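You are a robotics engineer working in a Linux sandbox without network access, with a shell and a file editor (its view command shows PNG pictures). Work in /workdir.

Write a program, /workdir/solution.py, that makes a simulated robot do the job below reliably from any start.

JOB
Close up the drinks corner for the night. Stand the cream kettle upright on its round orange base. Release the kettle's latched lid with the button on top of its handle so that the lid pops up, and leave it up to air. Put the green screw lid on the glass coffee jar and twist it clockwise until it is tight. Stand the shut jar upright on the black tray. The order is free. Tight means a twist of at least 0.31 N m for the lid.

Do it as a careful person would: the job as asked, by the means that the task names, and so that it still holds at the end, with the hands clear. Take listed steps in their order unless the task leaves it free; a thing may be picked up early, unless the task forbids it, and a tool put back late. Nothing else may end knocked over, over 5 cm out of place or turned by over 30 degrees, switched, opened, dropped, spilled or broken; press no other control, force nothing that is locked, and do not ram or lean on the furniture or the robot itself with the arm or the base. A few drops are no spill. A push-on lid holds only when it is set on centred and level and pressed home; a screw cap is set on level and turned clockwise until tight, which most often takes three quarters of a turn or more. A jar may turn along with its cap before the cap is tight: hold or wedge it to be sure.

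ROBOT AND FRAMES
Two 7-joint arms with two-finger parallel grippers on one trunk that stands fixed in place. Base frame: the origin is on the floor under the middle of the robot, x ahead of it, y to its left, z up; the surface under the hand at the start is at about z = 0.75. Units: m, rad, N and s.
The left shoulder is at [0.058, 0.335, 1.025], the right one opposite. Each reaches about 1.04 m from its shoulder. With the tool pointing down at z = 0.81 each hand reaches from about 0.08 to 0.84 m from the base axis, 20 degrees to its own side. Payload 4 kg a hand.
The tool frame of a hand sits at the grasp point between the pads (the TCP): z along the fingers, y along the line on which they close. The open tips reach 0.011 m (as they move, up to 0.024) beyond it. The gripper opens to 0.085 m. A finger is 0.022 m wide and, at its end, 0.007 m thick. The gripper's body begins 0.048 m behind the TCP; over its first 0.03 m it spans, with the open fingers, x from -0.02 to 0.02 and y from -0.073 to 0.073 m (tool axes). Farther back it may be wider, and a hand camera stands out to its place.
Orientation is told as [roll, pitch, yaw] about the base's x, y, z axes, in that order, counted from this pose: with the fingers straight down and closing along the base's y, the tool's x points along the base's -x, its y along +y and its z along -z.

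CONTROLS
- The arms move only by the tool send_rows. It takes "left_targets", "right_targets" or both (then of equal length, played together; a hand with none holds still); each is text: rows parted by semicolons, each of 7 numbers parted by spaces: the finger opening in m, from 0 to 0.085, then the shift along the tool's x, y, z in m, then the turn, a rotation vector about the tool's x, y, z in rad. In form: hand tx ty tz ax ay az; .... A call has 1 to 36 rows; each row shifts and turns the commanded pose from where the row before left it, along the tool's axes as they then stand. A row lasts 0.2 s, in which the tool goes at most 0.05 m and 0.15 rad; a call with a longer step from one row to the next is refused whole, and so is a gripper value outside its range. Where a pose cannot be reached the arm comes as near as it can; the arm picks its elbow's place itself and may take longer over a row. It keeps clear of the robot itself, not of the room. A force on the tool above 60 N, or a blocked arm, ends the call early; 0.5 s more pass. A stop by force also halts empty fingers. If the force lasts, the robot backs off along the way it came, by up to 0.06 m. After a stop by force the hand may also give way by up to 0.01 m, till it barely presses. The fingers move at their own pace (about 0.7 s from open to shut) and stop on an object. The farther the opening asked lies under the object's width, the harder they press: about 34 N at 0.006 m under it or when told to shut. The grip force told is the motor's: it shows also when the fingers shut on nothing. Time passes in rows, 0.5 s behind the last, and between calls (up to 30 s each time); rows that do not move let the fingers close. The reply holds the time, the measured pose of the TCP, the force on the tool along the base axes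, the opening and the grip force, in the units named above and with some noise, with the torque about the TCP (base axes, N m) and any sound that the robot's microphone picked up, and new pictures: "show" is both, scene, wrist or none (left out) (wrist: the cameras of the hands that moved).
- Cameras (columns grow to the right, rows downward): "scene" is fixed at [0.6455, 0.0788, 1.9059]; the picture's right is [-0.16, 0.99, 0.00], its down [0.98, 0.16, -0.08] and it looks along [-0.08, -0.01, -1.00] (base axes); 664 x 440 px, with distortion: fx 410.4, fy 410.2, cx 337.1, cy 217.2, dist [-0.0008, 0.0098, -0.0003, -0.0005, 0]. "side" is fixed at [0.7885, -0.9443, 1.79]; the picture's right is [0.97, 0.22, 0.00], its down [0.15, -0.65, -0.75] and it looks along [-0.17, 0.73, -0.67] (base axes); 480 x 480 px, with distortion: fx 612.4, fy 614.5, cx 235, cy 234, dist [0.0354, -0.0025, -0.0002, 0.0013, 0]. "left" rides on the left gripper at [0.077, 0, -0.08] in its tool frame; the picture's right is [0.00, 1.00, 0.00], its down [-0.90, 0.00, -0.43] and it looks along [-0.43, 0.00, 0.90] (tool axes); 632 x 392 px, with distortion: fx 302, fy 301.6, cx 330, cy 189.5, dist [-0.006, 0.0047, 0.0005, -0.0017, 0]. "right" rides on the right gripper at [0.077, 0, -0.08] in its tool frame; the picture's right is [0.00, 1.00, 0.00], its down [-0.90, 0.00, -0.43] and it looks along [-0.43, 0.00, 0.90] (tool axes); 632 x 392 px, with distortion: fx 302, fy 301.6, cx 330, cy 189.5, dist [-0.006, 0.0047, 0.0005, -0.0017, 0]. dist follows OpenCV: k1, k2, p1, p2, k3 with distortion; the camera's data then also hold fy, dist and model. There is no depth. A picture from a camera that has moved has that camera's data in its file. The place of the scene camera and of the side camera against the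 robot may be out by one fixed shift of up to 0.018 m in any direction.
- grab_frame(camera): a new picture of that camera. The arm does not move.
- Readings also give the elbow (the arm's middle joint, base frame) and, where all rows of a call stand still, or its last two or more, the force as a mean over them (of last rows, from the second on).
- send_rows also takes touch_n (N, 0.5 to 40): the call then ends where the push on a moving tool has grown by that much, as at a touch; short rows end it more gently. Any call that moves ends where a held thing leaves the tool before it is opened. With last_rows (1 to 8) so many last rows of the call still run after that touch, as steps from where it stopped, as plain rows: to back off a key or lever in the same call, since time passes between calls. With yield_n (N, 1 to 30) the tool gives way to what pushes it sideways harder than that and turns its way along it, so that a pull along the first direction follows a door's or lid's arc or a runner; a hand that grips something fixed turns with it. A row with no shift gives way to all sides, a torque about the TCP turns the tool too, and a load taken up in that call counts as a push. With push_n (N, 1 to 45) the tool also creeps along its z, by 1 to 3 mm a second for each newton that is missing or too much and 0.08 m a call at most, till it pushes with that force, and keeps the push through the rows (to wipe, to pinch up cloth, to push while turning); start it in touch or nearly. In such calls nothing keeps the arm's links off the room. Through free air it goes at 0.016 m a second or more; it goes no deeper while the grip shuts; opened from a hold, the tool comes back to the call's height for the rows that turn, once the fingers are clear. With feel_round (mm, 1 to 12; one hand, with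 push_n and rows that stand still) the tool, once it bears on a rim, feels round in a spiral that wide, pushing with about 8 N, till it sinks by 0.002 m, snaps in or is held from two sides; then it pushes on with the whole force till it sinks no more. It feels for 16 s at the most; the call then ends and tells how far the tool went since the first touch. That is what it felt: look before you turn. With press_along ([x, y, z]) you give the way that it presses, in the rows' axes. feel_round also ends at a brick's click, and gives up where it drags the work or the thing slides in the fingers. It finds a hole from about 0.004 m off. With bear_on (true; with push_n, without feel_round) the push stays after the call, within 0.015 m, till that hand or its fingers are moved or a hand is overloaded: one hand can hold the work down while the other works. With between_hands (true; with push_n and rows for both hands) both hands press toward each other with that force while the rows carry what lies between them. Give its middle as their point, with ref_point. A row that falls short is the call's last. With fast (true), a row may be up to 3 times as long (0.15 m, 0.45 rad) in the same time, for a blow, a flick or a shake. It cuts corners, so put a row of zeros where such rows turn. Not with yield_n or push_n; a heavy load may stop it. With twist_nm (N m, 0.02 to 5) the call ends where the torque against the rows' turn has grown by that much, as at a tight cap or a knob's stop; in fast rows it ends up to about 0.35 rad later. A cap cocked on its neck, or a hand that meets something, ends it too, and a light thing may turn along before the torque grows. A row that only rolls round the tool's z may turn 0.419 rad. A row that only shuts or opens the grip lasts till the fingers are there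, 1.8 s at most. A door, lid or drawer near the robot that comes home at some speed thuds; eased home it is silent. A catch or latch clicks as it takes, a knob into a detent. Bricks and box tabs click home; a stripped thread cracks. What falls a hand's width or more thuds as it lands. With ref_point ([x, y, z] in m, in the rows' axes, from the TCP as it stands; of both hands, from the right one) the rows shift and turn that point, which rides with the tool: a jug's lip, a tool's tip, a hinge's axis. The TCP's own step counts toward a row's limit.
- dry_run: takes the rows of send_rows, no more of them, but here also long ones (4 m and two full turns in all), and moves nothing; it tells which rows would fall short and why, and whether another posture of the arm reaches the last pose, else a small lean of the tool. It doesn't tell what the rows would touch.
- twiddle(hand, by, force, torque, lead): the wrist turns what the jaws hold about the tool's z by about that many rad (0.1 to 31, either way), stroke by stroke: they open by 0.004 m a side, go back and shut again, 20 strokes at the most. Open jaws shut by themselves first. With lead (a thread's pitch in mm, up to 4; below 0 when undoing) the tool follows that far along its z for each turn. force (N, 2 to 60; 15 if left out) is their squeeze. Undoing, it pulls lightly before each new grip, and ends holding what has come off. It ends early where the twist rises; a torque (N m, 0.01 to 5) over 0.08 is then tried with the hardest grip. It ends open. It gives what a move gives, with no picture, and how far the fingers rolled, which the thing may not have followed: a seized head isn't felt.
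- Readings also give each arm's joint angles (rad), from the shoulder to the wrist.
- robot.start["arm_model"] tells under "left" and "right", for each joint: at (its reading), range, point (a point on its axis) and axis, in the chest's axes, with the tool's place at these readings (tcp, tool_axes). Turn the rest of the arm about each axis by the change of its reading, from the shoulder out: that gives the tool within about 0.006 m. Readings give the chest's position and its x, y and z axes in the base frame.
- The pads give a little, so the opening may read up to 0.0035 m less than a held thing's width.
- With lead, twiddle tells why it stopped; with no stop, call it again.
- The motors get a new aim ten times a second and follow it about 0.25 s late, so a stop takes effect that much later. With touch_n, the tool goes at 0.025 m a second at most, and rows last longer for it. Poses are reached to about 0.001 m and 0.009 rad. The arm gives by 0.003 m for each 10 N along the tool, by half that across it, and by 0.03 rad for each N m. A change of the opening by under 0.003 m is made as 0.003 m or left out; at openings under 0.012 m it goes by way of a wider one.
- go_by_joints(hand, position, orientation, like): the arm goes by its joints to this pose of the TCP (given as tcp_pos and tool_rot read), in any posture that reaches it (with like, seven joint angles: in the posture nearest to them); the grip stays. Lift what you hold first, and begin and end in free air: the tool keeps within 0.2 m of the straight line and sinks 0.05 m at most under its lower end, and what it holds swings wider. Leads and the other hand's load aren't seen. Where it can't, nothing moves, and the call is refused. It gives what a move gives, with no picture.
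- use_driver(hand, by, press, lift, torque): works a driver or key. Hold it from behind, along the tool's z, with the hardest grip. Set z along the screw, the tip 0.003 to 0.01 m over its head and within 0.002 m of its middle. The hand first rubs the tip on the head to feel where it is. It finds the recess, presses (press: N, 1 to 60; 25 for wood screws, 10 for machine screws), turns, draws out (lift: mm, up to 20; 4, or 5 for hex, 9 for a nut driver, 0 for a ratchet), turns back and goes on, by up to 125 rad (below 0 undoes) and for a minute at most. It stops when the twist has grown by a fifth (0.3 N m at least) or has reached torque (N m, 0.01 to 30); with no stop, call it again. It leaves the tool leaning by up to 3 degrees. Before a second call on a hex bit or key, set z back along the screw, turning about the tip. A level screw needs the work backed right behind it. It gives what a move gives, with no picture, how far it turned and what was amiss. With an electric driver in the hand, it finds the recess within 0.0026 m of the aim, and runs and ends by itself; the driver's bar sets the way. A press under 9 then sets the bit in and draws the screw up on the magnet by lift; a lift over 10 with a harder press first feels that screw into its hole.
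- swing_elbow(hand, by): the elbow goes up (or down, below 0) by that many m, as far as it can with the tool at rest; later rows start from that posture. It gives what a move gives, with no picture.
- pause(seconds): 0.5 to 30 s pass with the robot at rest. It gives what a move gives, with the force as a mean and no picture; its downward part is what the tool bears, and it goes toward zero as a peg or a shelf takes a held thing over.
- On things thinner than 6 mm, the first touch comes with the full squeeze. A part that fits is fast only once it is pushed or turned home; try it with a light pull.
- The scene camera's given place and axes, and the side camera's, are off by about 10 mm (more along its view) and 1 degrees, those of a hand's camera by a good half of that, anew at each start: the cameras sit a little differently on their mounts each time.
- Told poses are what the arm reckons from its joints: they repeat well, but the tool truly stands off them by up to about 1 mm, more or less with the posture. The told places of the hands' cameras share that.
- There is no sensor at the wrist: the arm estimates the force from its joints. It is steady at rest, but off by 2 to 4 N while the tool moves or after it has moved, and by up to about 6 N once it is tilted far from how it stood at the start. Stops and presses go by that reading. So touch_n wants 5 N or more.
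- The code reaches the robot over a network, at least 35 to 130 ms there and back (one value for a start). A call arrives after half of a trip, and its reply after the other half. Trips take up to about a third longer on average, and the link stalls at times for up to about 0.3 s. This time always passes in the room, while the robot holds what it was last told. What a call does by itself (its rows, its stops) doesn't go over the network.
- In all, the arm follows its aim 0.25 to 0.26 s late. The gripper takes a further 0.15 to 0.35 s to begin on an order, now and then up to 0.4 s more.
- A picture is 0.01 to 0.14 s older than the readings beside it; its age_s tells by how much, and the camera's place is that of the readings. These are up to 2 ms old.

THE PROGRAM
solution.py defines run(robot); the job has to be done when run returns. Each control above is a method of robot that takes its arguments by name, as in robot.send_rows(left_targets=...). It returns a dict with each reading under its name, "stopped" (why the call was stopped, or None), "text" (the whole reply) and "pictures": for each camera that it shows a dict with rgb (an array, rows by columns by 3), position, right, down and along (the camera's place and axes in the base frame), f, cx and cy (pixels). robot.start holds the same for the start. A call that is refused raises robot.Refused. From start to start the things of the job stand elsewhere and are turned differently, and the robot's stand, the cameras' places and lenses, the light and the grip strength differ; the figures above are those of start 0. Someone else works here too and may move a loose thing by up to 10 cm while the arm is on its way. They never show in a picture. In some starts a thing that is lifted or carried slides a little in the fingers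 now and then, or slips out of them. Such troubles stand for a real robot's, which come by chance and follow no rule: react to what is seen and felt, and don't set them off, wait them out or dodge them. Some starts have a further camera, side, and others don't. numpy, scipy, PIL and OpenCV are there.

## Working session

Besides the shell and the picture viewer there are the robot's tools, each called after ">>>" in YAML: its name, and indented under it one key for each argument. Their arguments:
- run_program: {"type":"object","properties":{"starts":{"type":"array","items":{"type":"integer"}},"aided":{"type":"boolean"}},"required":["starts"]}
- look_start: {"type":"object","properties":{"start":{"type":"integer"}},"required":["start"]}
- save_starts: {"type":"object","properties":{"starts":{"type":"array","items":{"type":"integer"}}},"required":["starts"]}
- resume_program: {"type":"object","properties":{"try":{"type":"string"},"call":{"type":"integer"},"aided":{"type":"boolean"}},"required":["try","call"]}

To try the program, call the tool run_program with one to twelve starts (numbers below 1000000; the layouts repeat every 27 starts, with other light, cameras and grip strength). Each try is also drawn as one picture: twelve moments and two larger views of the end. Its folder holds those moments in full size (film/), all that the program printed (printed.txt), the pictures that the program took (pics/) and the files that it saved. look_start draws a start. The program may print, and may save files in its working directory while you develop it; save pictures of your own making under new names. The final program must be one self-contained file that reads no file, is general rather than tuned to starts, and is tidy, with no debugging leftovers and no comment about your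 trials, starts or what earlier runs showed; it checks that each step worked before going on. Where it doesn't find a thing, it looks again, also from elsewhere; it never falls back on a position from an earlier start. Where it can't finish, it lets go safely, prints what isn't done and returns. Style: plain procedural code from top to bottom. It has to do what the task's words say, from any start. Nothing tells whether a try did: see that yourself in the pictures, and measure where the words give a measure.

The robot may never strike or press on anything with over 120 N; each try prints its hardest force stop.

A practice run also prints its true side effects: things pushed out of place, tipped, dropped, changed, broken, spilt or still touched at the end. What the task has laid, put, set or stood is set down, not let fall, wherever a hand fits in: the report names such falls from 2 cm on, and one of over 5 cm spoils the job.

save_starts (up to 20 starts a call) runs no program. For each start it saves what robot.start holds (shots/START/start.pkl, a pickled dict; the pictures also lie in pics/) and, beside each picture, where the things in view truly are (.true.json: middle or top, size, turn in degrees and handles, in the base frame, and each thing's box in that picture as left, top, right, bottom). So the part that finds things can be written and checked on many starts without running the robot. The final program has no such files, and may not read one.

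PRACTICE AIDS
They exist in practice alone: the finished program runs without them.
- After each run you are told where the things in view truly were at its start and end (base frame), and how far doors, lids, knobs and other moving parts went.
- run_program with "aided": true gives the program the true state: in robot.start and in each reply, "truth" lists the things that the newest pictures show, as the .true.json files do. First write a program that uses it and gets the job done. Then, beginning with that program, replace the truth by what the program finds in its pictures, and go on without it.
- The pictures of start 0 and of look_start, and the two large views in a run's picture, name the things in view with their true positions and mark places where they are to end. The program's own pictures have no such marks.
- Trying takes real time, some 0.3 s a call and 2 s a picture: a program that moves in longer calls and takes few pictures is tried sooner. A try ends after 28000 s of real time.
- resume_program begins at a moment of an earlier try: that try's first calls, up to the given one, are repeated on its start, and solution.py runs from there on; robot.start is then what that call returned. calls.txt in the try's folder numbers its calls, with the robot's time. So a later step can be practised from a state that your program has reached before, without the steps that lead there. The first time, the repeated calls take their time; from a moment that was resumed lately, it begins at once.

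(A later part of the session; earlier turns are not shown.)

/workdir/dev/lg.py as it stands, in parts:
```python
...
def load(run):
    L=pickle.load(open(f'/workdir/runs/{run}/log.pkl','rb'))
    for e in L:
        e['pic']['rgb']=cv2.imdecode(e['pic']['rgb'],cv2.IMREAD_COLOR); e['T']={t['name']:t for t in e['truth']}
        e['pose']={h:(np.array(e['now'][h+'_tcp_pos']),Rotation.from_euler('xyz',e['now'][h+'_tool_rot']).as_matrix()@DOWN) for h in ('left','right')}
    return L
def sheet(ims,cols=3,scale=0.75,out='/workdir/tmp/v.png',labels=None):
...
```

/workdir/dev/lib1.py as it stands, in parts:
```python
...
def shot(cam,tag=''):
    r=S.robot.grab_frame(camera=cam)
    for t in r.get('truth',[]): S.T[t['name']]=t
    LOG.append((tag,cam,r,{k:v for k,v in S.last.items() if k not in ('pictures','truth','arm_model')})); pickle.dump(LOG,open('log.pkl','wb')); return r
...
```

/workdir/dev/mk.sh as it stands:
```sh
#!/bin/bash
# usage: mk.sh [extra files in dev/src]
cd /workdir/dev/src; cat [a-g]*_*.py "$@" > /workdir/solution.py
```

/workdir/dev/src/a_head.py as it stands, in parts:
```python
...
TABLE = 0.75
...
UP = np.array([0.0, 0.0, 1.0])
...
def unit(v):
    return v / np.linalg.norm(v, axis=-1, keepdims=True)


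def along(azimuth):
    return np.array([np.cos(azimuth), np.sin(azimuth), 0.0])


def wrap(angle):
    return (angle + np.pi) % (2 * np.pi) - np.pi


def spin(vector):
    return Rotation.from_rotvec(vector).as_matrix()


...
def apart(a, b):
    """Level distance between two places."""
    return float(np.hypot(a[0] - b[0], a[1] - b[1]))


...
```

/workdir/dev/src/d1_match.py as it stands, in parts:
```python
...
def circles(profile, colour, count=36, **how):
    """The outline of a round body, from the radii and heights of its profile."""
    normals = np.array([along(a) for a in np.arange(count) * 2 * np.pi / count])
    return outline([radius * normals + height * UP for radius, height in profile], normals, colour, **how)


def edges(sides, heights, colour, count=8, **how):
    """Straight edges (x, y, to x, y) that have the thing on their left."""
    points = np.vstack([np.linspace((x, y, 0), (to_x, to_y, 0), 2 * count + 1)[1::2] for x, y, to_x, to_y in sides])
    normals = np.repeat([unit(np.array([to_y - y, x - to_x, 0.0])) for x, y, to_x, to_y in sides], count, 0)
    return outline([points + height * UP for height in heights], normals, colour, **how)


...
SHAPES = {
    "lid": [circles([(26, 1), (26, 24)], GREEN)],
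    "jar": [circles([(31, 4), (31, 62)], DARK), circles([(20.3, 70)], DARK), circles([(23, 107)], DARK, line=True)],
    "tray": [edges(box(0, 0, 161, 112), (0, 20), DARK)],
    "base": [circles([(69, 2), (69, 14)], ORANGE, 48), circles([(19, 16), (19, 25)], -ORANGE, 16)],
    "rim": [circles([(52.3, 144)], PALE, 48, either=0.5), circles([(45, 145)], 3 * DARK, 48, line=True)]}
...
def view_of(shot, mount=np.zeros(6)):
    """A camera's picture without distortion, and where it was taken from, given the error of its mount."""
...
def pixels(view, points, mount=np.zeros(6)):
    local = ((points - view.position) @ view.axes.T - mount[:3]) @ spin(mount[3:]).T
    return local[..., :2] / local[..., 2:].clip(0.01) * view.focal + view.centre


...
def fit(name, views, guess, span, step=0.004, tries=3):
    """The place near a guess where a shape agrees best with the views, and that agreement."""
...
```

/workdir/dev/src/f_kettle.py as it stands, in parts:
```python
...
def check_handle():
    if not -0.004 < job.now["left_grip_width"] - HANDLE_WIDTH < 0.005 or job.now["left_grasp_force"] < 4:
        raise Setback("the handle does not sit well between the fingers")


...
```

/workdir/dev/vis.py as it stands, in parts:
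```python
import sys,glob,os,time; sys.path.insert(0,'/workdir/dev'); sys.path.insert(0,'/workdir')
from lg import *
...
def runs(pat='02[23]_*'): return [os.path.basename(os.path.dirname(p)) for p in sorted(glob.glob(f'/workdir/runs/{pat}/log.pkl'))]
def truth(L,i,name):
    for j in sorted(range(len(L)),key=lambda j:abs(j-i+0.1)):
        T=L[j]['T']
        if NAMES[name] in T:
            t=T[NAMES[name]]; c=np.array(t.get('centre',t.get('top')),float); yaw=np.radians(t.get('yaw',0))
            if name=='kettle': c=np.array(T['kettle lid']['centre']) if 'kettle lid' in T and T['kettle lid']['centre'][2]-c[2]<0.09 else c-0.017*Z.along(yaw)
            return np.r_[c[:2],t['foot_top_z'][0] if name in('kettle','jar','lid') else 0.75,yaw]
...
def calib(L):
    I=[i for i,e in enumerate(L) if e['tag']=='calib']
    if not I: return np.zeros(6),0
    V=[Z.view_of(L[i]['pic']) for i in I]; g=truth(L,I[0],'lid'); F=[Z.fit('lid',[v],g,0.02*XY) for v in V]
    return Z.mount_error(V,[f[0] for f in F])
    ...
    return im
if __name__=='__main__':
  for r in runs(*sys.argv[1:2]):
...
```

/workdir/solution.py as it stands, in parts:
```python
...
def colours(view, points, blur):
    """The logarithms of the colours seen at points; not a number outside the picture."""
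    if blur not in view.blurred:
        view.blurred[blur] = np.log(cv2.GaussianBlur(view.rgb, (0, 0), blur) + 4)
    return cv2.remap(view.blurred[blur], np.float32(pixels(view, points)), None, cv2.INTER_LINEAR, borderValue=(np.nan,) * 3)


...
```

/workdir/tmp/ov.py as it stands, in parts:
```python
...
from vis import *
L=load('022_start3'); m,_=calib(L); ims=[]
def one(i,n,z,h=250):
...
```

View /workdir/tmp/v.png

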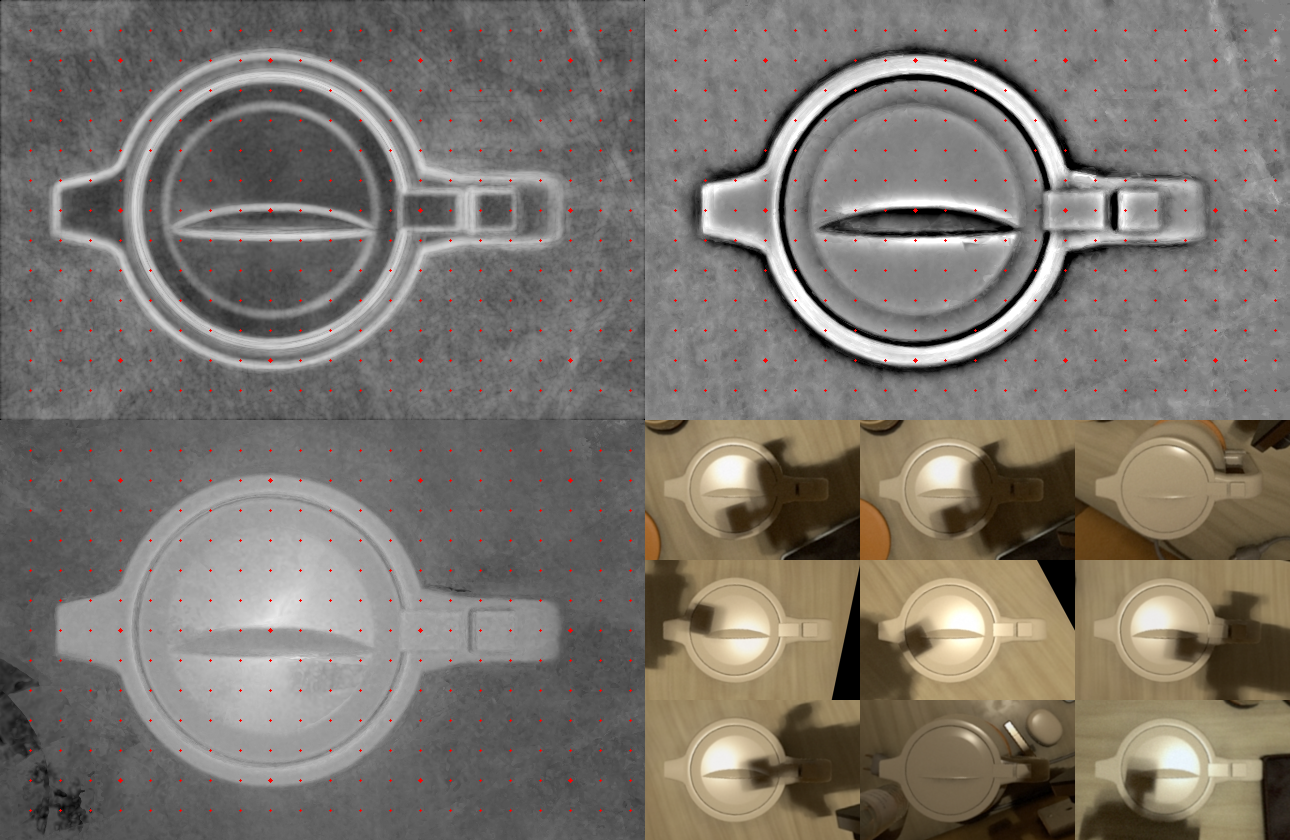

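```bash
cd /workdir; rm tmp/v.png; cat > tmp/kfit.py <<'E'
import sys,pickle; sys.path.insert(0,'/workdir/dev')
from vis import *
if not os.path.exists('tmp/views.pkl'):
    D=[]
    for r in runs():
        L=load(r); m,_=calib(L)
        for i,e in enumerate(L):
            w=e['tag'].split()
            if w[0] in('locate','confirm') and not(w[1]=='kettle' and i==len(L)-1 and r not in('022_start3',)): D.append((r,e['tag'],i,e['pic'],m,truth(L,i,w[1]),e['now']['left_grip_width']))
    pickle.dump(D,open('tmp/views.pkl','wb'))
D=pickle.load(open('tmp/views.pkl','rb'))
def poly(P): return [(*a,*b) for a,b in zip(P,P[1:])]
def model(col,either,ring,gap):
    rim=[Z.circles([(52.3,144)],col,48,either=either),Z.circles([(45,145)],ring*Z.DARK,48,line=True)]
    k=rim+[Z.edges([(56,-12,95,-10),(95,10,56,12)],(144,),col,12,either=either),Z.edges([(-52,15,-71,9),(-71,9,-71,-9),(-71,-9,-52,-15)],(144,),col,6,either=either)]
    if gap: k+=[Z.edges([(66.5,-6,66.5,6)],(148,),ring*Z.DARK,6,line=True),Z.edges([(-28,-7,28,-7)],(148,),ring*Z.DARK,12,line=True)][:gap]
    Z.SHAPES['rim'],Z.SHAPES['kettle']=rim,k
for args in ((Z.PALE,0.5,3,0),(np.array([0,-4,8.]),0.3,3,0),(np.array([0,-4,8.]),0.3,3,2),(np.array([0,-4,12.]),0.0,6,2),(np.array([0,-12,16.]),0.0,6,2)):
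    model(*args); out={'locate':[],'confirm':[]}
    for r,tag,i,pic,m,g,w in D:
        if 'kettle' not in tag: continue
        v=Z.view_of(pic,m)
        if 'locate' in tag:
            p,s=Z.fit('rim',[v],g+[0.013,-0.022,0,1],[0.12,0.12,0,0]); p,s=Z.fit('kettle',[v],p,[0.004,0.004,0,np.pi])
        else: p,s=Z.fit('kettle',[v],g+[0.003,-0.002,0,0.03],[0.024,0.024,0,0.25])
        out[tag.split()[0]].append((Z.apart(p,g)*1000,abs(np.degrees(Z.wrap(p[3]-g[3]))),s*100))
    print(args)
    for k,o in out.items(): print('  ',k,' '.join('%.0f/%.0f°/%.0f'%x for x in o))
E
time python3 tmp/kfit.py
```

```text
(array([ 0., -1.,  9.]), 0.5, 3, 0)
   locate 95/169°/39 96/14°/42 2/1°/46 1/0°/67 1/0°/66 0/1°/54 1/1°/57 1/1°/66 1/0°/47 1/1°/62 1/0°/59 1/0°/60 2/1°/49 2/0°/56 2/0°/55 2/1°/67 1/0°/65 1/1°/65 2/0°/71 2/0°/38 2/1°/41
   confirm 1/3°/45 2/0°/43 26/0°/34 22/4°/28 2/1°/44 6/4°/45 2/0°/66 8/2°/36 4/1°/33 19/10°/28 8/0°/40 4/15°/55 21/2°/33 4/1°/68 6/2°/45 12/8°/27 3/0°/69 27/1°/38 8/0°/50
(array([ 0., -4.,  8.]), 0.3, 3, 0)
   locate 1/0°/34 96/14°/32 2/1°/40 1/0°/60 1/0°/59 0/1°/47 1/0°/50 1/1°/59 1/0°/40 1/1°/55 1/0°/51 1/0°/51 2/1°/41 2/0°/49 2/0°/48 2/1°/61 1/0°/58 1/1°/58 2/0°/64 2/0°/31 2/1°/34
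   confirm 2/1°/40 2/1°/36 25/10°/27 17/8°/24 2/1°/40 6/0°/40 2/0°/59 8/14°/30 4/1°/28 32/2°/23 8/0°/33 4/15°/51 25/3°/34 4/1°/62 6/15°/38 12/8°/22 3/0°/63 27/1°/30 8/0°/44
(array([ 0., -4.,  8.]), 0.3, 3, 2)
   locate 0/0°/31 97/14°/30 4/2°/35 1/0°/60 1/1°/58 0/2°/40 1/0°/45 1/1°/51 2/0°/39 1/1°/49 1/1°/46 1/0°/47 3/1°/36 2/0°/48 2/0°/48 2/1°/57 1/0°/57 1/1°/57 1/1°/55 2/0°/33 2/1°/36
   confirm 2/1°/38 2/1°/32 5/0°/26 16/8°/22 2/1°/33 6/0°/38 2/0°/51 8/1°/29 5/2°/25 32/1°/21 5/1°/30 4/1°/47 14/1°/22 4/1°/57 6/2°/36 11/5°/19 3/0°/54 28/14°/29 8/0°/42
(array([ 0., -4., 12.]), 0.0, 6, 2)
   locate 0/0°/36 1/24°/29 4/2°/42 1/0°/71 1/1°/70 0/2°/48 1/1°/53 1/2°/59 1/0°/49 1/1°/59 1/3°/53 1/1°/53 3/1°/43 2/0°/58 2/0°/59 2/1°/68 1/0°/68 1/1°/69 1/0°/63 2/0°/41 2/1°/44
   confirm 2/1°/43 2/1°/37 26/8°/28 17/7°/26 2/1°/39 6/0°/46 2/0°/55 8/2°/37 4/1°/20 33/2°/23 5/0°/35 2/13°/30 13/3°/28 4/2°/64 6/15°/38 12/1°/23 3/1°/61 26/5°/28 8/1°/52
(array([  0., -12.,  16.]), 0.0, 6, 2)
   locate 1/0°/33 1/24°/27 4/2°/38 1/0°/68 1/1°/67 0/2°/46 1/1°/52 1/178°/55 1/0°/46 1/1°/56 1/3°/52 1/1°/50 3/1°/39 2/0°/55 2/0°/56 2/1°/65 1/0°/65 1/1°/66 1/1°/59 2/0°/38 2/1°/40
   confirm 2/1°/41 2/1°/35 38/12°/25 16/8°/24 2/1°/37 6/0°/42 2/0°/51 8/2°/33 4/1°/21 32/1°/22 5/0°/32 4/2°/46 14/1°/25 4/2°/61 6/4°/35 11/4°/21 3/0°/58 28/14°/25 8/1°/48
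real	1m6.056s
user	1m4.054s
sys	0m1.990s
```

```bash
cd /workdir; cat > tmp/kfit2.py <<'E'
import sys,pickle; sys.path.insert(0,'/workdir/dev')
from vis import *
D=pickle.load(open('tmp/views.pkl','rb'))
C=[0.02,0.8,1.0]
def field(view,blur):
    if ('f',blur) not in view.blurred:
        if 'raw' not in view.blurred:
            l=np.log(cv2.GaussianBlur(view.rgb,(0,0),C[1])+8)
            ch=np.dstack([l.mean(2),C[2]*(l[...,2]-l[...,1])])
            g=(cv2.Sobel(ch,-1,1,0)+1j*cv2.Sobel(ch,-1,0,1))/8
            f=(g*g).sum(2)/((np.abs(g)**2).sum(2)+C[0]**2); view.blurred['raw']=np.float32(np.dstack([f.real,f.imag]))
        view.blurred['f',blur]=cv2.GaussianBlur(view.blurred['raw'],(0,0),blur)
    return view.blurred['f',blur]
def agreement(shape,views,places,step):
    total,seen,whole=0.,0.,sum(len(p.normals) for p in shape); turns=Z.spin(-places[:,3:]*Z.UP)
    for view in views:
        pixel=np.median(np.linalg.norm(places[:,:3]+0.14*Z.UP-view.position,axis=1))/view.focal[0]
        P=np.concatenate([p.points[0] for p in shape]); N=np.concatenate([p.normals for p in shape])
        pts=places[:,None,:3]+P@turns; u=Z.pixels(view,pts); t=Z.pixels(view,pts+0.001*np.cross(Z.UP,N)@turns)-u; t=t[...,0]+1j*t[...,1]; t=t*t/np.abs(t)**2
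        f=cv2.remap(field(view,round(max(0.5,0.4*step/pixel),1)),np.float32(u),None,cv2.INTER_LINEAR,borderValue=(np.nan,)*2)
        c=-(f[...,0]*t.real+f[...,1]*t.imag); total=total+np.nansum(c,1); seen=seen+np.isfinite(c).sum(1)
    return total/np.maximum(seen,0.8*whole)
Z.agreement=agreement
col=0
rim=[Z.circles([(52.3,144)],col,48),Z.circles([(45,145)],col,48)]
k=rim+[Z.edges([(56,-12,95,-10),(95,10,56,12)],(144,),col,12),Z.edges([(-52,15,-71,9),(-71,9,-71,-9),(-71,-9,-52,-15)],(144,),col,6),Z.edges([(66.5,-6,66.5,6)],(148,),col,4),Z.edges([(-28,-7,28,-7)],(148,),col,8)]
Z.SHAPES['rim'],Z.SHAPES['kettle']=rim,k
if __name__=='__main__':
  for args in ([0.02,0.8,1.0],[0.01,0.8,1.0],[0.01,0.6,0.5],[0.035,0.6,1.0]):
    C[:]=args; out={'locate':[],'confirm':[]}
    for r,tag,i,pic,m,g,w in D:
        if 'kettle' not in tag: continue
        v=Z.view_of(pic,m)
        if 'locate' in tag:
            p,s=Z.fit('rim',[v],g+[0.013,-0.022,0,1],[0.12,0.12,0,0]); p,s=Z.fit('kettle',[v],p,[0.004,0.004,0,np.pi]); 
            _,s2=Z.fit('kettle',[v],g+[0.05,-0.05,0,1],[0.024,0.024,0,0.25],tries=1); w=s2
        else: p,s=Z.fit('kettle',[v],g+[0.003,-0.002,0,0.03],[0.024,0.024,0,0.25])
        out[tag.split()[0]].append((Z.apart(p,g)*1000,abs(np.degrees(Z.wrap(p[3]-g[3]))),s*100,w*100))
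    print(args)
    for k,o in out.items(): print('  ',k,' '.join('%.0f/%.0f°/%.0f(%.0f)'%x for x in o))
E
time python3 tmp/kfit2.py
```

```text
[0.02, 0.8, 1.0]
   locate 1/1°/60(14) 1/2°/53(16) 2/1°/71(8) 1/0°/75(10) 1/1°/73(11) 0/2°/65(10) 1/2°/64(11) 1/1°/75(15) 1/0°/70(18) 1/1°/70(10) 0/1°/63(8) 0/0°/63(7) 2/1°/69(11) 2/0°/75(18) 2/0°/71(10) 2/1°/76(11) 1/0°/75(13) 1/1°/73(13) 2/1°/72(11) 2/0°/66(15) 1/1°/68(9)
   confirm 2/2°/64(9) 1/1°/61(0) 3/1°/44(5) 29/3°/55(9) 2/1°/46(5) 7/1°/61(8) 2/0°/68(0) 11/3°/60(9) 3/3°/32(5) 32/6°/36(9) 6/1°/50(0) 5/1°/63(5) 22/1°/53(9) 5/2°/69(0) 7/1°/65(5) 24/3°/46(9) 4/0°/67(0) 1/0°/43(5) 9/1°/68(9)
[0.01, 0.8, 1.0]
   locate 2/1°/64(19) 1/1°/59(19) 2/1°/76(10) 1/0°/80(15) 1/1°/78(10) 0/2°/70(14) 1/2°/68(12) 1/1°/79(18) 1/0°/76(19) 1/0°/78(13) 1/0°/68(14) 1/0°/69(13) 2/1°/75(12) 2/0°/79(22) 2/0°/75(13) 2/1°/80(15) 1/0°/79(17) 2/1°/78(16) 2/1°/76(13) 2/0°/70(16) 1/1°/73(15)
   confirm 0/3°/68(9) 0/1°/66(0) 3/1°/46(5) 29/3°/58(9) 3/2°/48(5) 7/1°/68(8) 2/1°/71(0) 11/3°/68(9) 3/3°/33(5) 32/6°/39(9) 6/0°/56(0) 5/1°/67(5) 21/3°/57(9) 5/2°/72(0) 7/1°/72(5) 19/3°/51(9) 4/0°/71(0) 1/1°/45(5) 9/1°/73(9)
[0.01, 0.6, 0.5]
   locate 2/1°/63(19) 2/2°/57(19) 2/1°/75(10) 1/0°/79(14) 1/1°/77(11) 0/2°/69(14) 1/2°/66(12) 1/1°/79(18) 1/0°/74(20) 1/1°/75(13) 0/0°/68(13) 0/0°/67(13) 2/1°/72(12) 2/0°/77(22) 2/0°/74(13) 2/1°/80(14) 1/0°/78(18) 2/1°/76(15) 1/0°/75(13) 2/0°/68(17) 1/1°/70(16)
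   confirm 1/3°/66(9) 0/1°/66(0) 3/1°/46(5) 20/11°/51(9) 2/1°/49(5) 7/1°/66(8) 2/0°/71(0) 11/3°/66(9) 3/3°/34(5) 32/6°/37(9) 6/1°/53(0) 5/1°/67(5) 21/2°/56(9) 5/1°/72(0) 7/1°/70(5) 24/3°/51(9) 3/0°/70(0) 1/1°/44(5) 9/0°/72(9)
[0.035, 0.6, 1.0]
   locate 1/1°/52(11) 2/2°/47(13) 2/1°/63(7) 1/0°/68(8) 0/1°/66(8) 0/0°/59(9) 1/1°/59(10) 1/1°/69(12) 1/0°/62(16) 0/1°/60(10) 0/1°/56(7) 0/1°/55(6) 2/1°/60(11) 2/0°/68(14) 2/0°/65(8) 2/1°/70(11) 1/0°/69(11) 1/0°/66(10) 2/1°/67(8) 2/0°/57(8) 1/1°/59(8)
   confirm 2/2°/58(9) 1/1°/52(0) 3/1°/40(5) 29/3°/50(9) 2/1°/43(5) 7/1°/53(8) 2/0°/64(0) 17/2°/49(9) 2/2°/30(5) 31/8°/31(9) 9/1°/42(0) 5/1°/58(5) 24/2°/51(9) 5/1°/64(0) 7/1°/56(5) 24/3°/38(9) 3/0°/62(0) 1/0°/41(5) 9/1°/61(9)
real	0m37.932s
user	0m35.572s
sys	0m2.650s
```

```bash
cd /workdir; cat > dev/src/d1_match.py <<'E'
# ---------------------------------------------------------------- finding things in pictures

# What marks an edge: weights on the logarithms of red, green and blue, which grow toward the inside,
# and the power of the slope's direction that counts: 2 where it may as well be the other way round.
GREEN, ORANGE, DARK, ANY = (-12, 12, 0, 1), (25, -25, 0, 1), (-5, -5, -5, 1), (20, 10, 40, 2)


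def circles(profile, mark, count=36):
    """The outline of a round body, from radii and heights of its profile in mm: the one seen outermost counts."""
    normals = np.array([along(a) for a in np.arange(count) * 2 * np.pi / count])
    return np.array([radius * normals + height * UP for radius, height in profile]) / 1000, normals, mark


def edges(corners, heights, mark, count):
    """The outline along corners (x, y) in mm that go anticlockwise round a thing."""
    sides = [(np.r_[a, 0.0], np.r_[b, 0.0]) for a, b in zip(corners, corners[1:])]
    points = np.vstack([np.linspace(a, b, 2 * count + 1)[1::2] for a, b in sides])
    normals = np.repeat([unit(np.cross(b - a, UP)) for a, b in sides], count, 0)
    return np.array([points + height * UP for height in heights]) / 1000, normals, mark


SHAPES = {
    "lid": [circles([(26, 1), (26, 24)], GREEN)],
    "jar": [circles([(31, 4), (31, 62)], DARK), circles([(20.3, 70)], ANY), circles([(23, 107)], ANY)],
    "tray": [edges([(161, 112), (-161, 112), (-161, -112), (161, -112), (161, 112)], (0, 20), DARK, 10)],
    "base": [circles([(69, 2), (69, 14)], ORANGE, 48), circles([(19, 16), (19, 25)], DARK, 16)],
    "rim": [circles([(52.3, 144)], ANY, 48), circles([(45, 145)], ANY, 48)]}
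SHAPES["kettle"] = SHAPES["rim"] + [
    edges([(56, -12), (95, -10)], [144], ANY, 12), edges([(95, 10), (56, 12)], [144], ANY, 12),
    edges([(-52, 15), (-71, 9), (-71, -9), (-52, -15)], [144], ANY, 6),
    edges([(66.5, -6), (66.5, 6)], [148], ANY, 4), edges([(-28, -7), (28, -7)], [148], ANY, 8)]


def view_of(shot, mount=np.zeros(6)):
    """A camera's picture without distortion, and where it was taken from, given the error of its mount."""
    focal, centre = np.array([shot["f"], shot.get("fy", shot["f"])]), np.array([shot["cx"], shot["cy"]])
    matrix = np.array([[focal[0], 0, centre[0]], [0, focal[1], centre[1]], [0, 0, 1]])
    rgb = cv2.undistort(np.float32(shot["rgb"]), matrix, np.array(shot.get("dist", np.zeros(5)), float))
    axes = np.array([shot["right"], shot["down"], shot["along"]])
    return SimpleNamespace(colours=np.log(cv2.GaussianBlur(rgb, (0, 0), 0.8) + 8), focal=focal, centre=centre, slopes={},
                           position=shot["position"] + mount[:3] @ axes, axes=spin(mount[3:]) @ axes)


def pixels(view, points):
    local = (points - view.position) @ view.axes.T
    return np.float32(local[..., :2] / local[..., 2:].clip(0.01) * view.focal + view.centre)


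def sample(picture, spots):
    return cv2.remap(picture, spots, None, cv2.INTER_LINEAR, borderValue=(np.nan,) * 3)


def slopes(picture, mark):
    """For each pixel, the direction of the edge's mark as a vector that is the nearer to 1 long the clearer the edge."""
    level = picture @ np.float32(mark[:3])
    slope = (cv2.Sobel(level, -1, 1, 0) + 1j * cv2.Sobel(level, -1, 0, 1)) / 8
    slope = (slope / np.sqrt(1 + np.abs(slope) ** 2)) ** mark[3]
    return np.dstack([slope.real, slope.imag])


def agreement(shape, views, places, step):
    """For each place, up to 1: how well the shape's outlines lie along edges in the views, give or take a step."""
    total, seen, turns = 0.0, 0.0, spin(-places[:, 3:] * UP)
    for view in views:
        pixel = np.median(np.linalg.norm(places[:, :3] + 0.07 * UP - view.position, axis=1)) / view.focal[0]
        blur = round(max(0.7, 0.4 * step / pixel), 1)
        for layers, normals, mark in shape:
            if (mark, blur) not in view.slopes:
                view.slopes[mark, blur] = cv2.GaussianBlur(slopes(view.colours, mark), (0, 0), blur)
            points, normals = places[:, None, None, :3] + layers @ turns[:, None], normals @ turns
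            rays = points - view.position
            outermost = ((rays * normals[:, None]).sum(3) / np.abs(rays[..., 2])).argmax(1)
            points = np.take_along_axis(points, outermost[:, None, :, None], 1)[:, 0]
            spots = pixels(view, points)
            inward = (pixels(view, points + 0.001 * np.cross(UP, normals)) - spots) @ [-1j, 1]
            found = sample(view.slopes[mark, blur], spots) @ [1, 1j]
            fits = (found * np.exp(-1j * mark[3] * np.angle(inward))).real
            total, seen = total + np.nansum(fits, 1), seen + np.isfinite(fits).sum(1)
    return total / np.maximum(seen, 0.8 * sum(len(part[1]) for part in shape))


def grid(middle, span, step):
    """Places round a middle, as far as the span in x, y, z and azimuth."""
    steps = [size * np.arange(-int(half / size), int(half / size) + 1) for half, size in zip(span, step * np.array([1, 1, 1, 10]))]
    return middle + np.stack(np.meshgrid(*steps), -1).reshape(-1, 4)


def fit(name, views, guess, span, step=0.004, tries=3):
    """The place near a guess where a shape agrees best with the views, and that agreement."""
    places = grid(guess, span, step)
    scores = np.concatenate([agreement(SHAPES[name], views, some, step) for some in np.array_split(places, len(places) // 4000 + 1)])
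    found = []
    for _ in range(tries):
        place, fine = places[scores.argmax()], step
        scores[np.abs((places - place) / [1, 1, 1, 10]).max(1) < 2.5 * step] = -1
        while fine > 0.0003:
            fine /= 2
            near = grid(place, np.sign(span) * 2.1 * fine * np.array([1, 1, 1, 10]), fine)
            rated = agreement(SHAPES[name], views, near, fine)
            place = near[rated.argmax()]
        found.append((place, rated.max()))
    return max(found, key=lambda candidate: candidate[1])


def mount_error(views, lids):
    """How the camera sits on its mount, from where it saw the one lid from several sides; and the misfit in pixels."""
    spots = np.array([pixels(view, lid[:3] + 0.02 * UP) for view, lid in zip(views, lids)])

    def misses(unknown):
        local = np.array([view.axes @ (np.r_[unknown[6:], TABLE + 0.02] - view.position) for view in views])
        local = (local - unknown[:3]) @ spin(unknown[3:6]).T
        return np.r_[np.ravel(local[:, :2] / local[:, 2:] * views[0].focal + views[0].centre - spots) / 0.5,
                     unknown[:6] / [0.003, 0.003, 0.005, 0.006, 0.006, 0.006]]

    best = least_squares(misses, np.r_[np.zeros(6), lids[0][:2]], x_scale=0.001)
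    return best.x[:6], 0.5 * np.abs(best.fun[:-6]).max()


E
dev/mk.sh z_truth.py
cat > tmp/all.py <<'E'
import sys,pickle; sys.path.insert(0,'/workdir/dev')
from vis import *
D=pickle.load(open('tmp/views.pkl','rb')); M={}
for r in runs():
    M[r],res=calib(load(r)); print('%.2f'%res,end=' ')
print(); out={}
for r,tag,i,pic,m,g,w in D:
    n=tag.split()[1]; v=Z.view_of(pic,M[r]); t=time.time()
    if tag=='confirm kettle': continue
    if n=='jar' and g[2]>0.752: n='lid'; g=g+[0,0,0.086,0]; tag='shut'
    if n=='kettle': p,s=Z.fit('rim',[v],g+[0.013,-0.022,0,1],[0.12,0.12,0,0]); p,s=Z.fit('kettle',[v],p,[0.004,0.004,0,np.pi])
    elif n=='tray': p,s=Z.fit(n,[v],g+[0.013,-0.022,0,1],[0.12,0.12,0,np.pi/2],0.012)
    else: p,s=Z.fit(n,[v],g+[0.013,-0.022,0,0],[0.12,0.12,0,0])
    f=max(Z.fit(n,[v],g+[a,b,0,0],[0.03,0.03,0,0],tries=1)[1] for a in (-.07,0,.07) for b in (-.07,0,.07) if a or b)
    out.setdefault(tag,[]).append((Z.apart(p,g)*1000,s*100,f*100))
for k,o in out.items(): print(k,np.percentile(np.array(o)[:,0],[50,90]),' '.join('%.1f/%.0f(%.0f)'%x for x in o))
E
time python3 tmp/all.py
```

```text
0.52 0.45 0.95 0.58 0.69 0.00 0.90 0.62 0.85 0.21 0.32 
locate lid [1.  1.5] 1.0/64(6) 1.7/63(8) 0.5/65(6)
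confirm lid [1.7 2.2] 1.8/51(4) 1.2/41(7) 2.1/43(6) 2.0/62(10) 1.3/51(15) 2.7/52(15) 1.7/61(9) 0.0/57(12) 1.3/57(13)
locate jar [0.9 2.1] 0.4/74(34) 0.6/73(34) 1.5/73(25) 1.1/72(27) 0.7/67(21) 0.6/61(37) 1.3/71(27) 1.0/65(28) 0.6/65(28) 0.6/63(30) 1.5/51(37) 0.8/48(42) 0.9/65(33) 1.5/67(35) 2.0/58(42) 2.3/62(36) 2.3/55(35) 0.8/67(38) 0.8/69(28)
confirm jar [ 1.6 22.1] 1.3/65(31) 1.3/60(27) 1.6/52(34) 1.6/51(27) 0.7/49(29) 90.1/42(42) 5.2/45(40) 3.2/49(34) 0.8/56(32)
locate tray [2.4 3.9] 2.4/83(43) 3.9/53(35) 3.6/83(40) 1.6/69(52) 0.7/96(43) 3.9/70(45) 1.7/57(45) 3.7/64(45) 2.2/57(29)
locate base [1.2 1.8] 1.3/83(18) 1.7/83(16) 0.6/84(23) 0.8/86(23) 1.8/87(20) 0.5/89(18) 0.6/88(19) 1.8/64(19) 1.3/65(16) 1.0/75(15) 1.0/86(20) 1.8/89(19) 2.3/85(19) 1.5/89(17) 0.5/87(19) 1.2/87(17)
locate kettle [1.3 2. ] 1.7/57(18) 1.6/50(21) 2.0/71(24) 1.4/75(16) 1.0/75(23) 0.5/63(15) 0.8/63(21) 1.3/76(22) 1.1/71(20) 0.7/72(20) 0.0/64(17) 0.4/64(20) 2.3/71(21) 1.7/74(20) 2.0/70(17) 1.6/78(24) 1.0/74(20) 1.3/73(22) 1.4/73(24) 1.6/62(18) 0.9/66(21)
confirm base [1.1 1.2] 0.9/56(13) 1.3/37(16)
shut [1.2 2.1] 1.1/62(15) 0.9/61(18) 2.6/50(14) 1.3/63(12) 1.5/63(14) 1.1/71(17)
real	0m37.491s
user	0m36.719s
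sys	0m1.248s
```

```bash
cd /workdir; cat > tmp/jar.py <<'E'
import sys,pickle; sys.path.insert(0,'/workdir/dev')
from vis import *
D=pickle.load(open('tmp/views.pkl','rb')); ims=[]; prof=[]
for r,tag,i,pic,m,g,w in D:
    if tag!='locate jar' or g[2]>0.752: continue
    v=Z.view_of(pic,m); p,s=Z.fit('jar',[v],g,[0.004,0.004,0,0],0.002,1)
    xx,yy=np.meshgrid(np.arange(-40,40,1/3),np.arange(40,-40,-1/3)); P=p[:3]+np.dstack([xx,yy,0*xx+107])/1000
    ims.append(np.uint8(255*((np.exp(Z.sample(v.colours,Z.pixels(v,P)))-8).clip(0,255)/255)**0.6))
    row=[]
    for mark in (Z.DARK,Z.ANY):
        row.append([Z.agreement([Z.circles([(rr,107)],mark)],[v],p[None],0.0005)[0] for rr in np.arange(10,32,1.)])
    prof.append(row)
np.set_printoptions(precision=0); print(np.arange(10,32,1.)); print(np.mean(prof,0)*100); print(np.min(np.array(prof)[:,1],0)*100); print(v.position-p[:3])
sheet(ims[:12],6,1)
E
python3 tmp/jar.py
```

```text
[10. 11. 12. 13. 14. 15. 16. 17. 18. 19. 20. 21. 22. 23. 24. 25. 26. 27. 28. 29. 30. 31.]
[[-13.  -3.   6.   9.   8.   8.  14.  27.  32.  13. -19. -39. -54. -61. -34.  21.  66.  74.  54.  30.  16.  11.]
 [ 12.  11.  14.  14.   7.   1.   4.  25.  51.  64.  65.  60.  60.  69.  68.  69.  81.  82.  64.  37.  19.  10.]]
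[ -2.  -1.   0.  -3.  -5. -16.  -8.   9.  30.  46.  52.  44.  43.  52.  53.  56.  60.  54.  43.   0. -14. -11.]
[ 0. -0.  0.]
```

View /workdir/tmp/v.png

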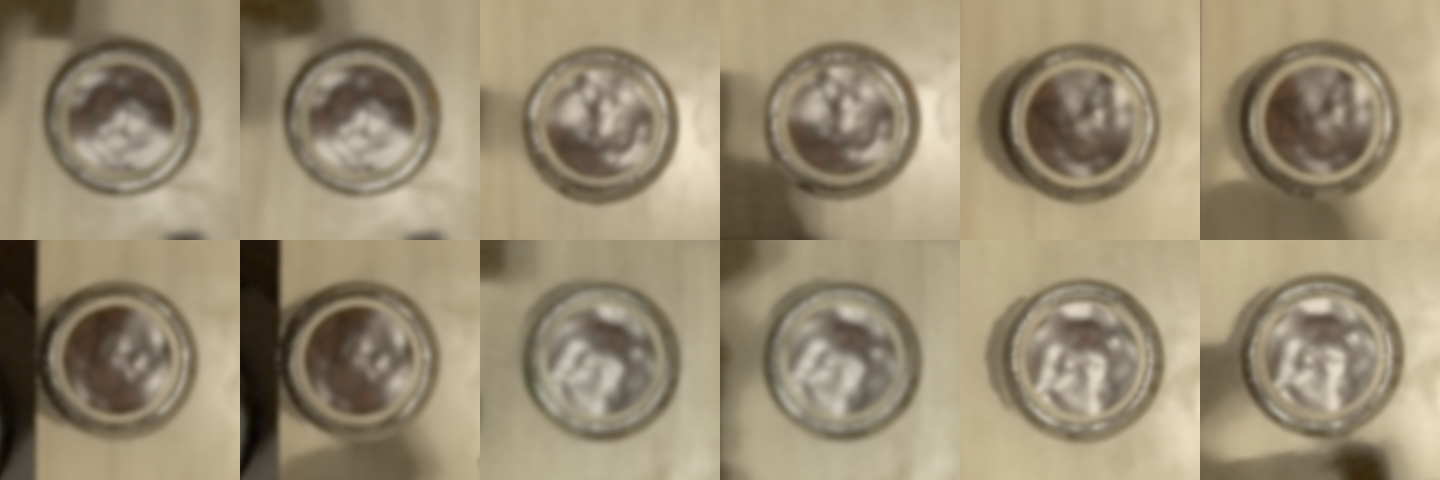

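```bash
cd /workdir; rm tmp/v.png; ls shots | tr '\n' ' '; ls shots/26 shots/26/pics; cat > tmp/cord.py <<'E'
import sys,pickle; sys.path.insert(0,'/workdir/dev')
from vis import *
LAY=pickle.load(open('/workdir/tmp/lay.pkl','rb')); ims=[]
for n in range(27):
    s=pickle.load(open(f'shots/{n}/start.pkl','rb')); b=np.r_[LAY[n]['base'][:2],0.766]; best=None
    for c in ('scene','side'):
        if c not in s['pictures']: continue
        v=Z.view_of(s['pictures'][c]); p,sc=Z.fit('base',[v],np.r_[b[:2],0.75,0],[0.05,0.05,0,0]); sc*=v.focal[0]/np.linalg.norm(v.position-b)*Z.unit(v.position-b)[2]
        if best is None or sc>best[0]: best=(sc,v,p)
    _,v,p=best; xx,yy=np.meshgrid(np.arange(100,-100,-1.),np.arange(100,-100,-1.),indexing='ij'); P=p[:3]+np.dstack([xx,yy,0*xx+16])/1000
    im=np.nan_to_num(np.exp(Z.sample(v.colours,Z.pixels(v,P)))-8).clip(0,255); ims.append(np.uint8(255*(im/np.percentile(im,99)).clip(0,1)**0.7))
sheet(ims,7,1,labels=range(27))
E
python3 tmp/cord.py
```

```text
0 1 10 11 12 13 14 15 16 17 18 19 2 20 21 22 23 24 25 26 27 28 29 3 30 31 32 33 34 35 36 37 38 39 4 5 6 7 8 9 shots/26:
pics
start.pkl

shots/26/pics:
000_left.json
000_left.png
000_left.true.json
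000_right.json
000_right.png
000_right.true.json
000_scene.json
000_scene.png
000_scene.true.json
000_side.json
000_side.png
000_side.true.json
```

View /workdir/tmp/v.png

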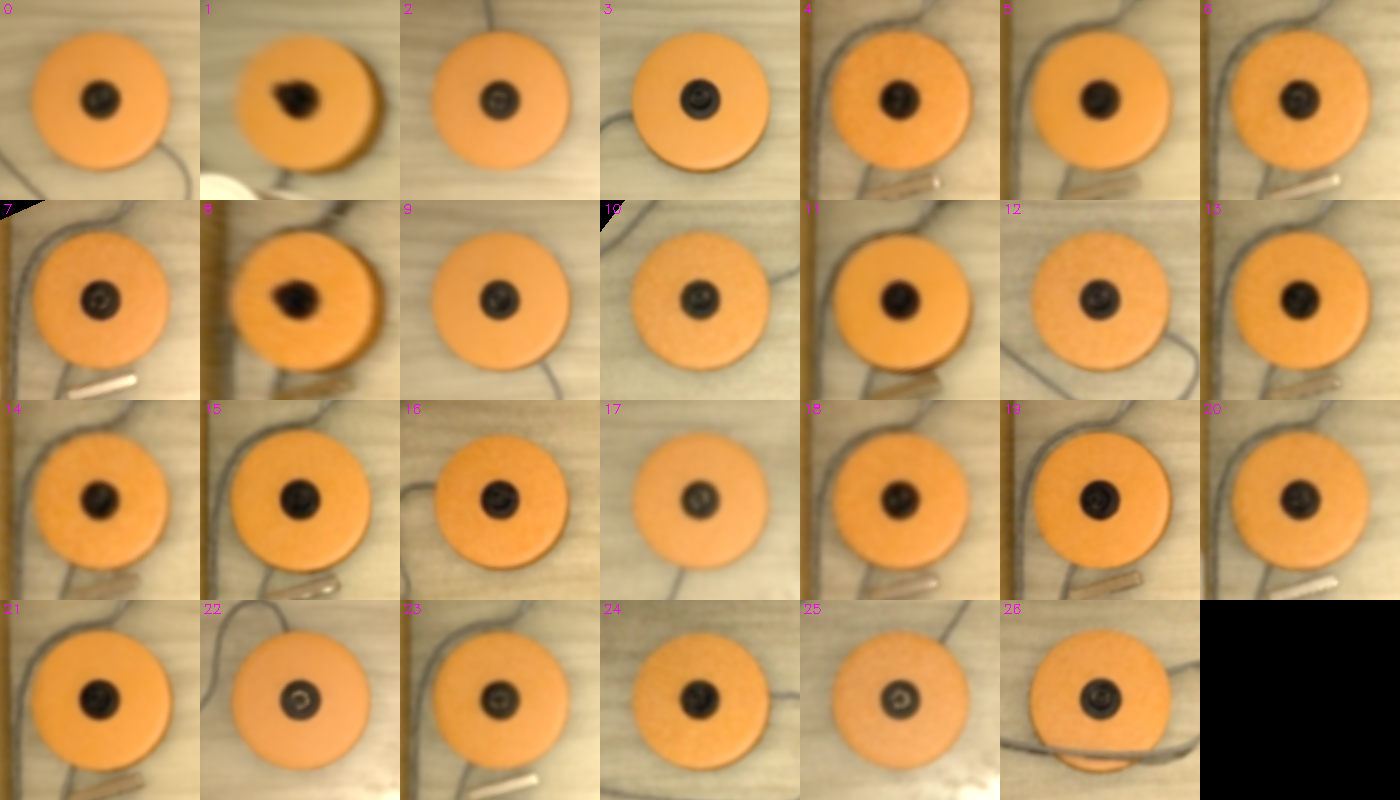

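```bash
cd /workdir; rm tmp/v.png; python3 - <<'E'
s=open('dev/src/d1_match.py').read()
s=s.replace("GREEN, ORANGE, DARK, ANY = (-12, 12, 0, 1), (25, -25, 0, 1), (-5, -5, -5, 1), (20, 10, 40, 2)","GREEN, ORANGE, ANY = (-12, 12, 0, 1), (25, -25, 0, 1), (20, 10, 40, 2)\nDARK, LIGHT = (-5, -5, -5, 1), (5, 5, 5, 1)")
s=s.replace('circles([(20.3, 70)], ANY), circles([(23, 107)], ANY)],','circles([(21, 70)], ANY), circles([(22.5, 107)], LIGHT)],\n    "shut jar": [circles([(26, 87), (26, 110)], GREEN)],')
open('dev/src/d1_match.py','w').write(s)
E
dev/mk.sh z_truth.py; python3 tmp/all.py | grep jar
cat > tmp/surv.py <<'E'
import sys,pickle; sys.path.insert(0,'/workdir/dev')
from vis import *
Z.SHAPES['jar2']=[Z.circles([(31,4),(31,62)],Z.DARK),Z.circles([(21,6),(21,70)],Z.DARK),Z.circles([(24,107)],Z.ANY)]
Z.SHAPES['jar3']=[Z.circles([(31,4),(31,62)],Z.ANY),Z.circles([(21,6),(21,70)],Z.DARK),Z.circles([(25,90),(24,107)],Z.ANY)]
T=[]
for r in runs():
    L=load(r); V=[Z.view_of(e['pic']) for e in L if e['tag']=='survey']; o=[]
    if not V: continue
    for v in V: v.colours[235:]=np.nan
    for n in ('lid','jar','jar2','jar3','base','rim','tray'):
        g=truth(L,0,{'rim':'kettle','jar2':'jar','jar3':'jar'}.get(n,n)); t=time.time()
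        if g is None: continue
        p,s=Z.fit(n,V,np.array([0.65,0.05,0.75,0]),[0.4,0.45,0,np.pi/2*(n=='tray')],0.024 if n=='tray' else 0.006,5); T.append(time.time()-t)
        st=Z.fit(n,V,g,[0.012,0.012,0,0],0.004,1)[1]
        o.append('%s %.0f/%.0f'%(n,Z.apart(p,g)*1000,s*100)+('(true %.0f)'%(st*100) if Z.apart(p,g)>0.02 else ''))
    print(r,' | '.join(o))
print(np.array(T[-7:]))
E
python3 tmp/surv.py
```

```text
locate jar [0.8 1.7] 0.6/75(25) 0.6/74(27) 1.7/75(21) 0.9/73(25) 1.0/68(22) 0.8/66(26) 1.5/73(23) 0.9/67(24) 0.4/67(22) 0.7/64(26) 0.7/55(27) 0.8/47(30) 1.1/64(30) 1.5/68(23) 2.0/63(24) 2.0/66(26) 0.5/64(26) 0.8/70(31) 0.5/73(26)
confirm jar [1.1 1.9] 1.5/65(26) 1.1/60(20) 1.6/55(25) 1.0/50(28) 0.7/52(29) 2.8/36(30) 1.7/49(27) 0.8/51(25) 0.5/59(26)
022_start12 lid 3/68 | jar 169/36(true 26) | jar2 3/42 | jar3 3/54 | base 3/89 | rim 3/65 | tray 3/92
022_start2 lid 8/68 | jar 124/36(true 31) | jar2 6/46 | jar3 11/46 | base 2/62 | rim 3/49 | tray 3/86
022_start3 lid 5/74 | jar 177/33(true 20) | jar2 162/38(true 22) | jar3 467/42(true 26) | base 5/76 | rim 276/71(true 66) | tray 6/92
023_start11 lid 7/37 | jar 221/31(true 0) | jar2 218/38(true 0) | jar3 572/39(true 0) | base 6/80 | rim 8/72 | tray 3/97
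023_start14 lid 9/67 | jar 89/38(true 31) | jar2 8/52 | jar3 7/51 | base 8/86 | rim 8/68 | tray 9/90
023_start20 jar 197/34(true 13) | jar2 183/39(true 22) | jar3 572/39(true 23) | base 4/79 | rim 8/73
023_start24 lid 9/75 | jar 6/42 | jar2 9/55 | jar3 9/55 | base 4/89 | rim 7/74 | tray 5/98
023_start26 lid 8/69 | jar 226/34(true 27) | jar2 108/40(true 17) | jar3 478/37(true 22) | base 4/86 | rim 5/70 | tray 6/96
023_start4 lid 11/69 | jar 195/33(true 10) | jar2 179/38(true 17) | jar3 568/38(true 14) | base 8/78 | rim 8/72 | tray 11/93
023_start5 lid 6/70 | jar 130/34(true 0) | jar2 130/38(true 0) | jar3 581/38(true 0) | base 7/83 | rim 5/72 | tray 7/98
023_start8 lid 3/63 | jar 23/39(true 28) | jar2 4/45 | jar3 5/42 | base 1/77 | rim 3/67 | tray 4/80
[0.7 1.6 1.5 1.5 0.9 1.1 0.7]/workdir/solution.py:426: RuntimeWarning: invalid value encountered in divide
  slope = (slope / np.sqrt(1 + np.abs(slope) ** 2)) ** mark[3]
```

```bash
cd /workdir; cat > tmp/jar2.py <<'E'
import sys,pickle; sys.path.insert(0,'/workdir/dev')
from vis import *
ims=[];lab=[]
for r in runs():
    L=load(r); k=0
    for i,e in enumerate(L):
        if e['tag'] not in('survey','calib') or k>2: continue
        g=truth(L,i,'jar'); v=Z.view_of(e['pic']); u=Z.pixels(v,g[:3]+0.05*Z.UP)
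        if not(30<u[0]<600 and 20<u[1]<250): continue
        ray=Z.unit(g[:3]+0.05*Z.UP-v.position); a=Z.unit(np.cross(ray,Z.UP)); b=np.cross(a,ray)
        xx,yy=np.meshgrid(np.arange(-60,60,.8),np.arange(80,-80,-.8)); P=g[:3]+0.05*Z.UP+(xx[...,None]*a+yy[...,None]*b)/1000
        im=np.nan_to_num(np.exp(Z.sample(v.colours,Z.pixels(v,P)))-8).clip(0,255); ims.append(np.uint8(255*(im/255)**0.6)); lab.append('%s %s %.0f'%(r[9:],e['tag'][0],np.degrees(np.arccos(-ray[2])))); k+=1
sheet(ims[:27],9,1,labels=lab)
E
python3 tmp/jar2.py
```

```text
(no output)
```

View /workdir/tmp/v.png

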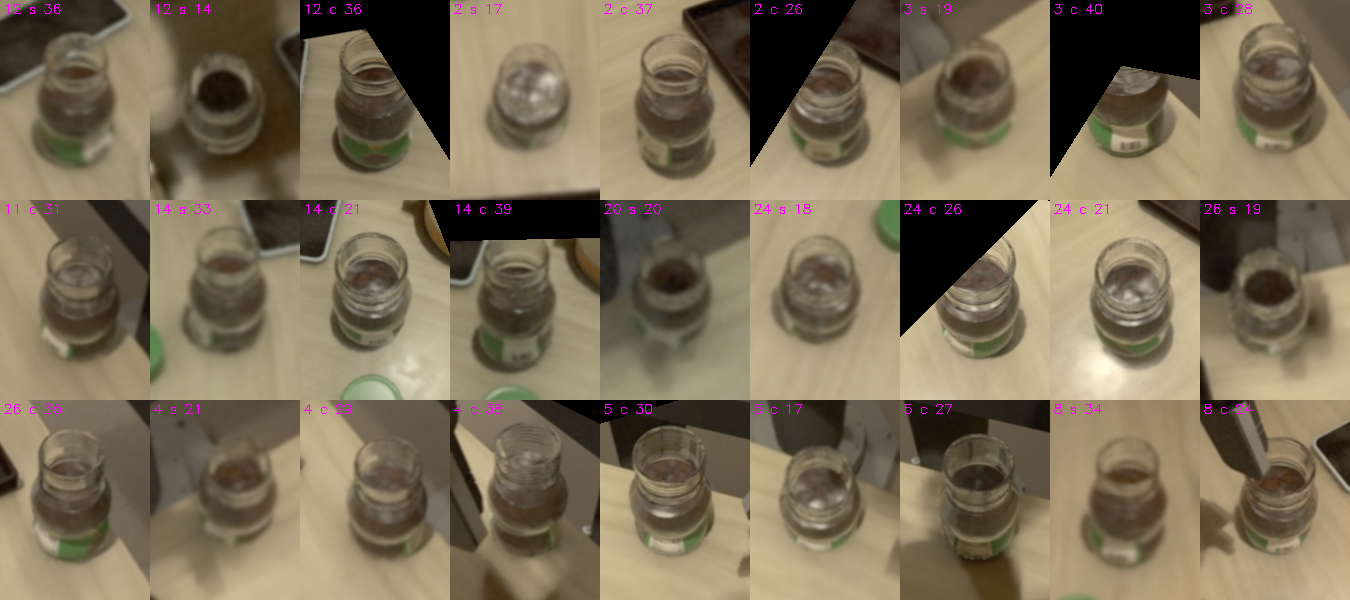

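```bash
cd /workdir; rm tmp/v.png; cat > tmp/surv2.py <<'E'
import sys,pickle,warnings; sys.path.insert(0,'/workdir/dev'); warnings.simplefilter('ignore')
from vis import *
C=Z.circles; BR=(20,-32,0,1); D2=(-2,-2,-2,1); BR2=(8,-14,0,1)
M={'a':[C([(29,3),(31,55)],Z.DARK),C([(27,38),(30,55),(21,70)],BR),C([(23,107)],Z.ANY)],
   'b':[C([(29,3),(31,55)],Z.DARK),C([(27,38),(30,55),(21,70)],Z.DARK),C([(23,107)],Z.ANY)],
   'c':[C([(29,3),(31,55),(24,107)],Z.DARK),C([(27,38),(30,55),(21,70)],BR2),C([(20,70)],BR2)],
   'd':[C([(29,3),(31,55),(24,107)],Z.ANY),C([(27,38),(30,55),(21,70)],BR),C([(20,70)],BR),C([(23,107)],Z.ANY)]}
Z.SHAPES.update(M)
for r in runs():
    L=load(r); m,_=calib(L); V=[Z.view_of(e['pic'],m) for e in L if e['tag'] in('survey','calib')]; o=[]
    if not V: continue
    for v in V: v.colours[235:]=np.nan
    g=truth(L,0,'jar'); pl=Z.grid(np.array([0.6,0.1,0.75,0]),[0.35,0.35,0,0],0.005); near=np.hypot(*(pl-g)[:,:2].T)
    for n in M:
        S=[];W=[]
        for v in V:
            u=Z.pixels(v,pl[:,:3]+0.05*Z.UP); w=(u[:,0]>20)&(u[:,0]<612)&(u[:,1]>20)&(u[:,1]<220); s=np.zeros(len(pl))
            if w.any(): s[w]=Z.agreement(M[n],[v],pl[w],0.005)
            S.append(s);W.append(w)
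        s=np.sum(S,0)/(np.sum(W,0)+1.); t=s[near<0.012].max(); f=s[near>0.04].max()
        o.append('%s %.0f/%.0f'%(n,t*100,f*100))
    print(r,np.sum(W,0)[near.argmin()],' | '.join(o))
E
python3 tmp/surv2.py
```

```text
022_start12 5 a 31/14 | b 30/14 | c 18/12 | d 28/16
022_start2 3 a 27/14 | b 27/14 | c 15/12 | d 25/14
022_start3 2 a 18/17 | b 17/17 | c 9/14 | d 15/17
023_start11 2 a 18/18 | b 18/21 | c 12/14 | d 13/16
023_start14 5 a 37/17 | b 37/17 | c 22/14 | d 36/15
023_start20 0 a 0/19 | b 0/19 | c 0/14 | d 0/18
023_start24 4 a 34/16 | b 33/16 | c 15/13 | d 26/16
023_start26 1 a 19/17 | b 18/19 | c 10/16 | d 19/14
023_start4 2 a 26/17 | b 26/17 | c 16/15 | d 18/14
023_start5 3 a 23/17 | b 23/17 | c 8/14 | d 25/15
023_start8 6 a 36/17 | b 36/17 | c 20/13 | d 32/14
```

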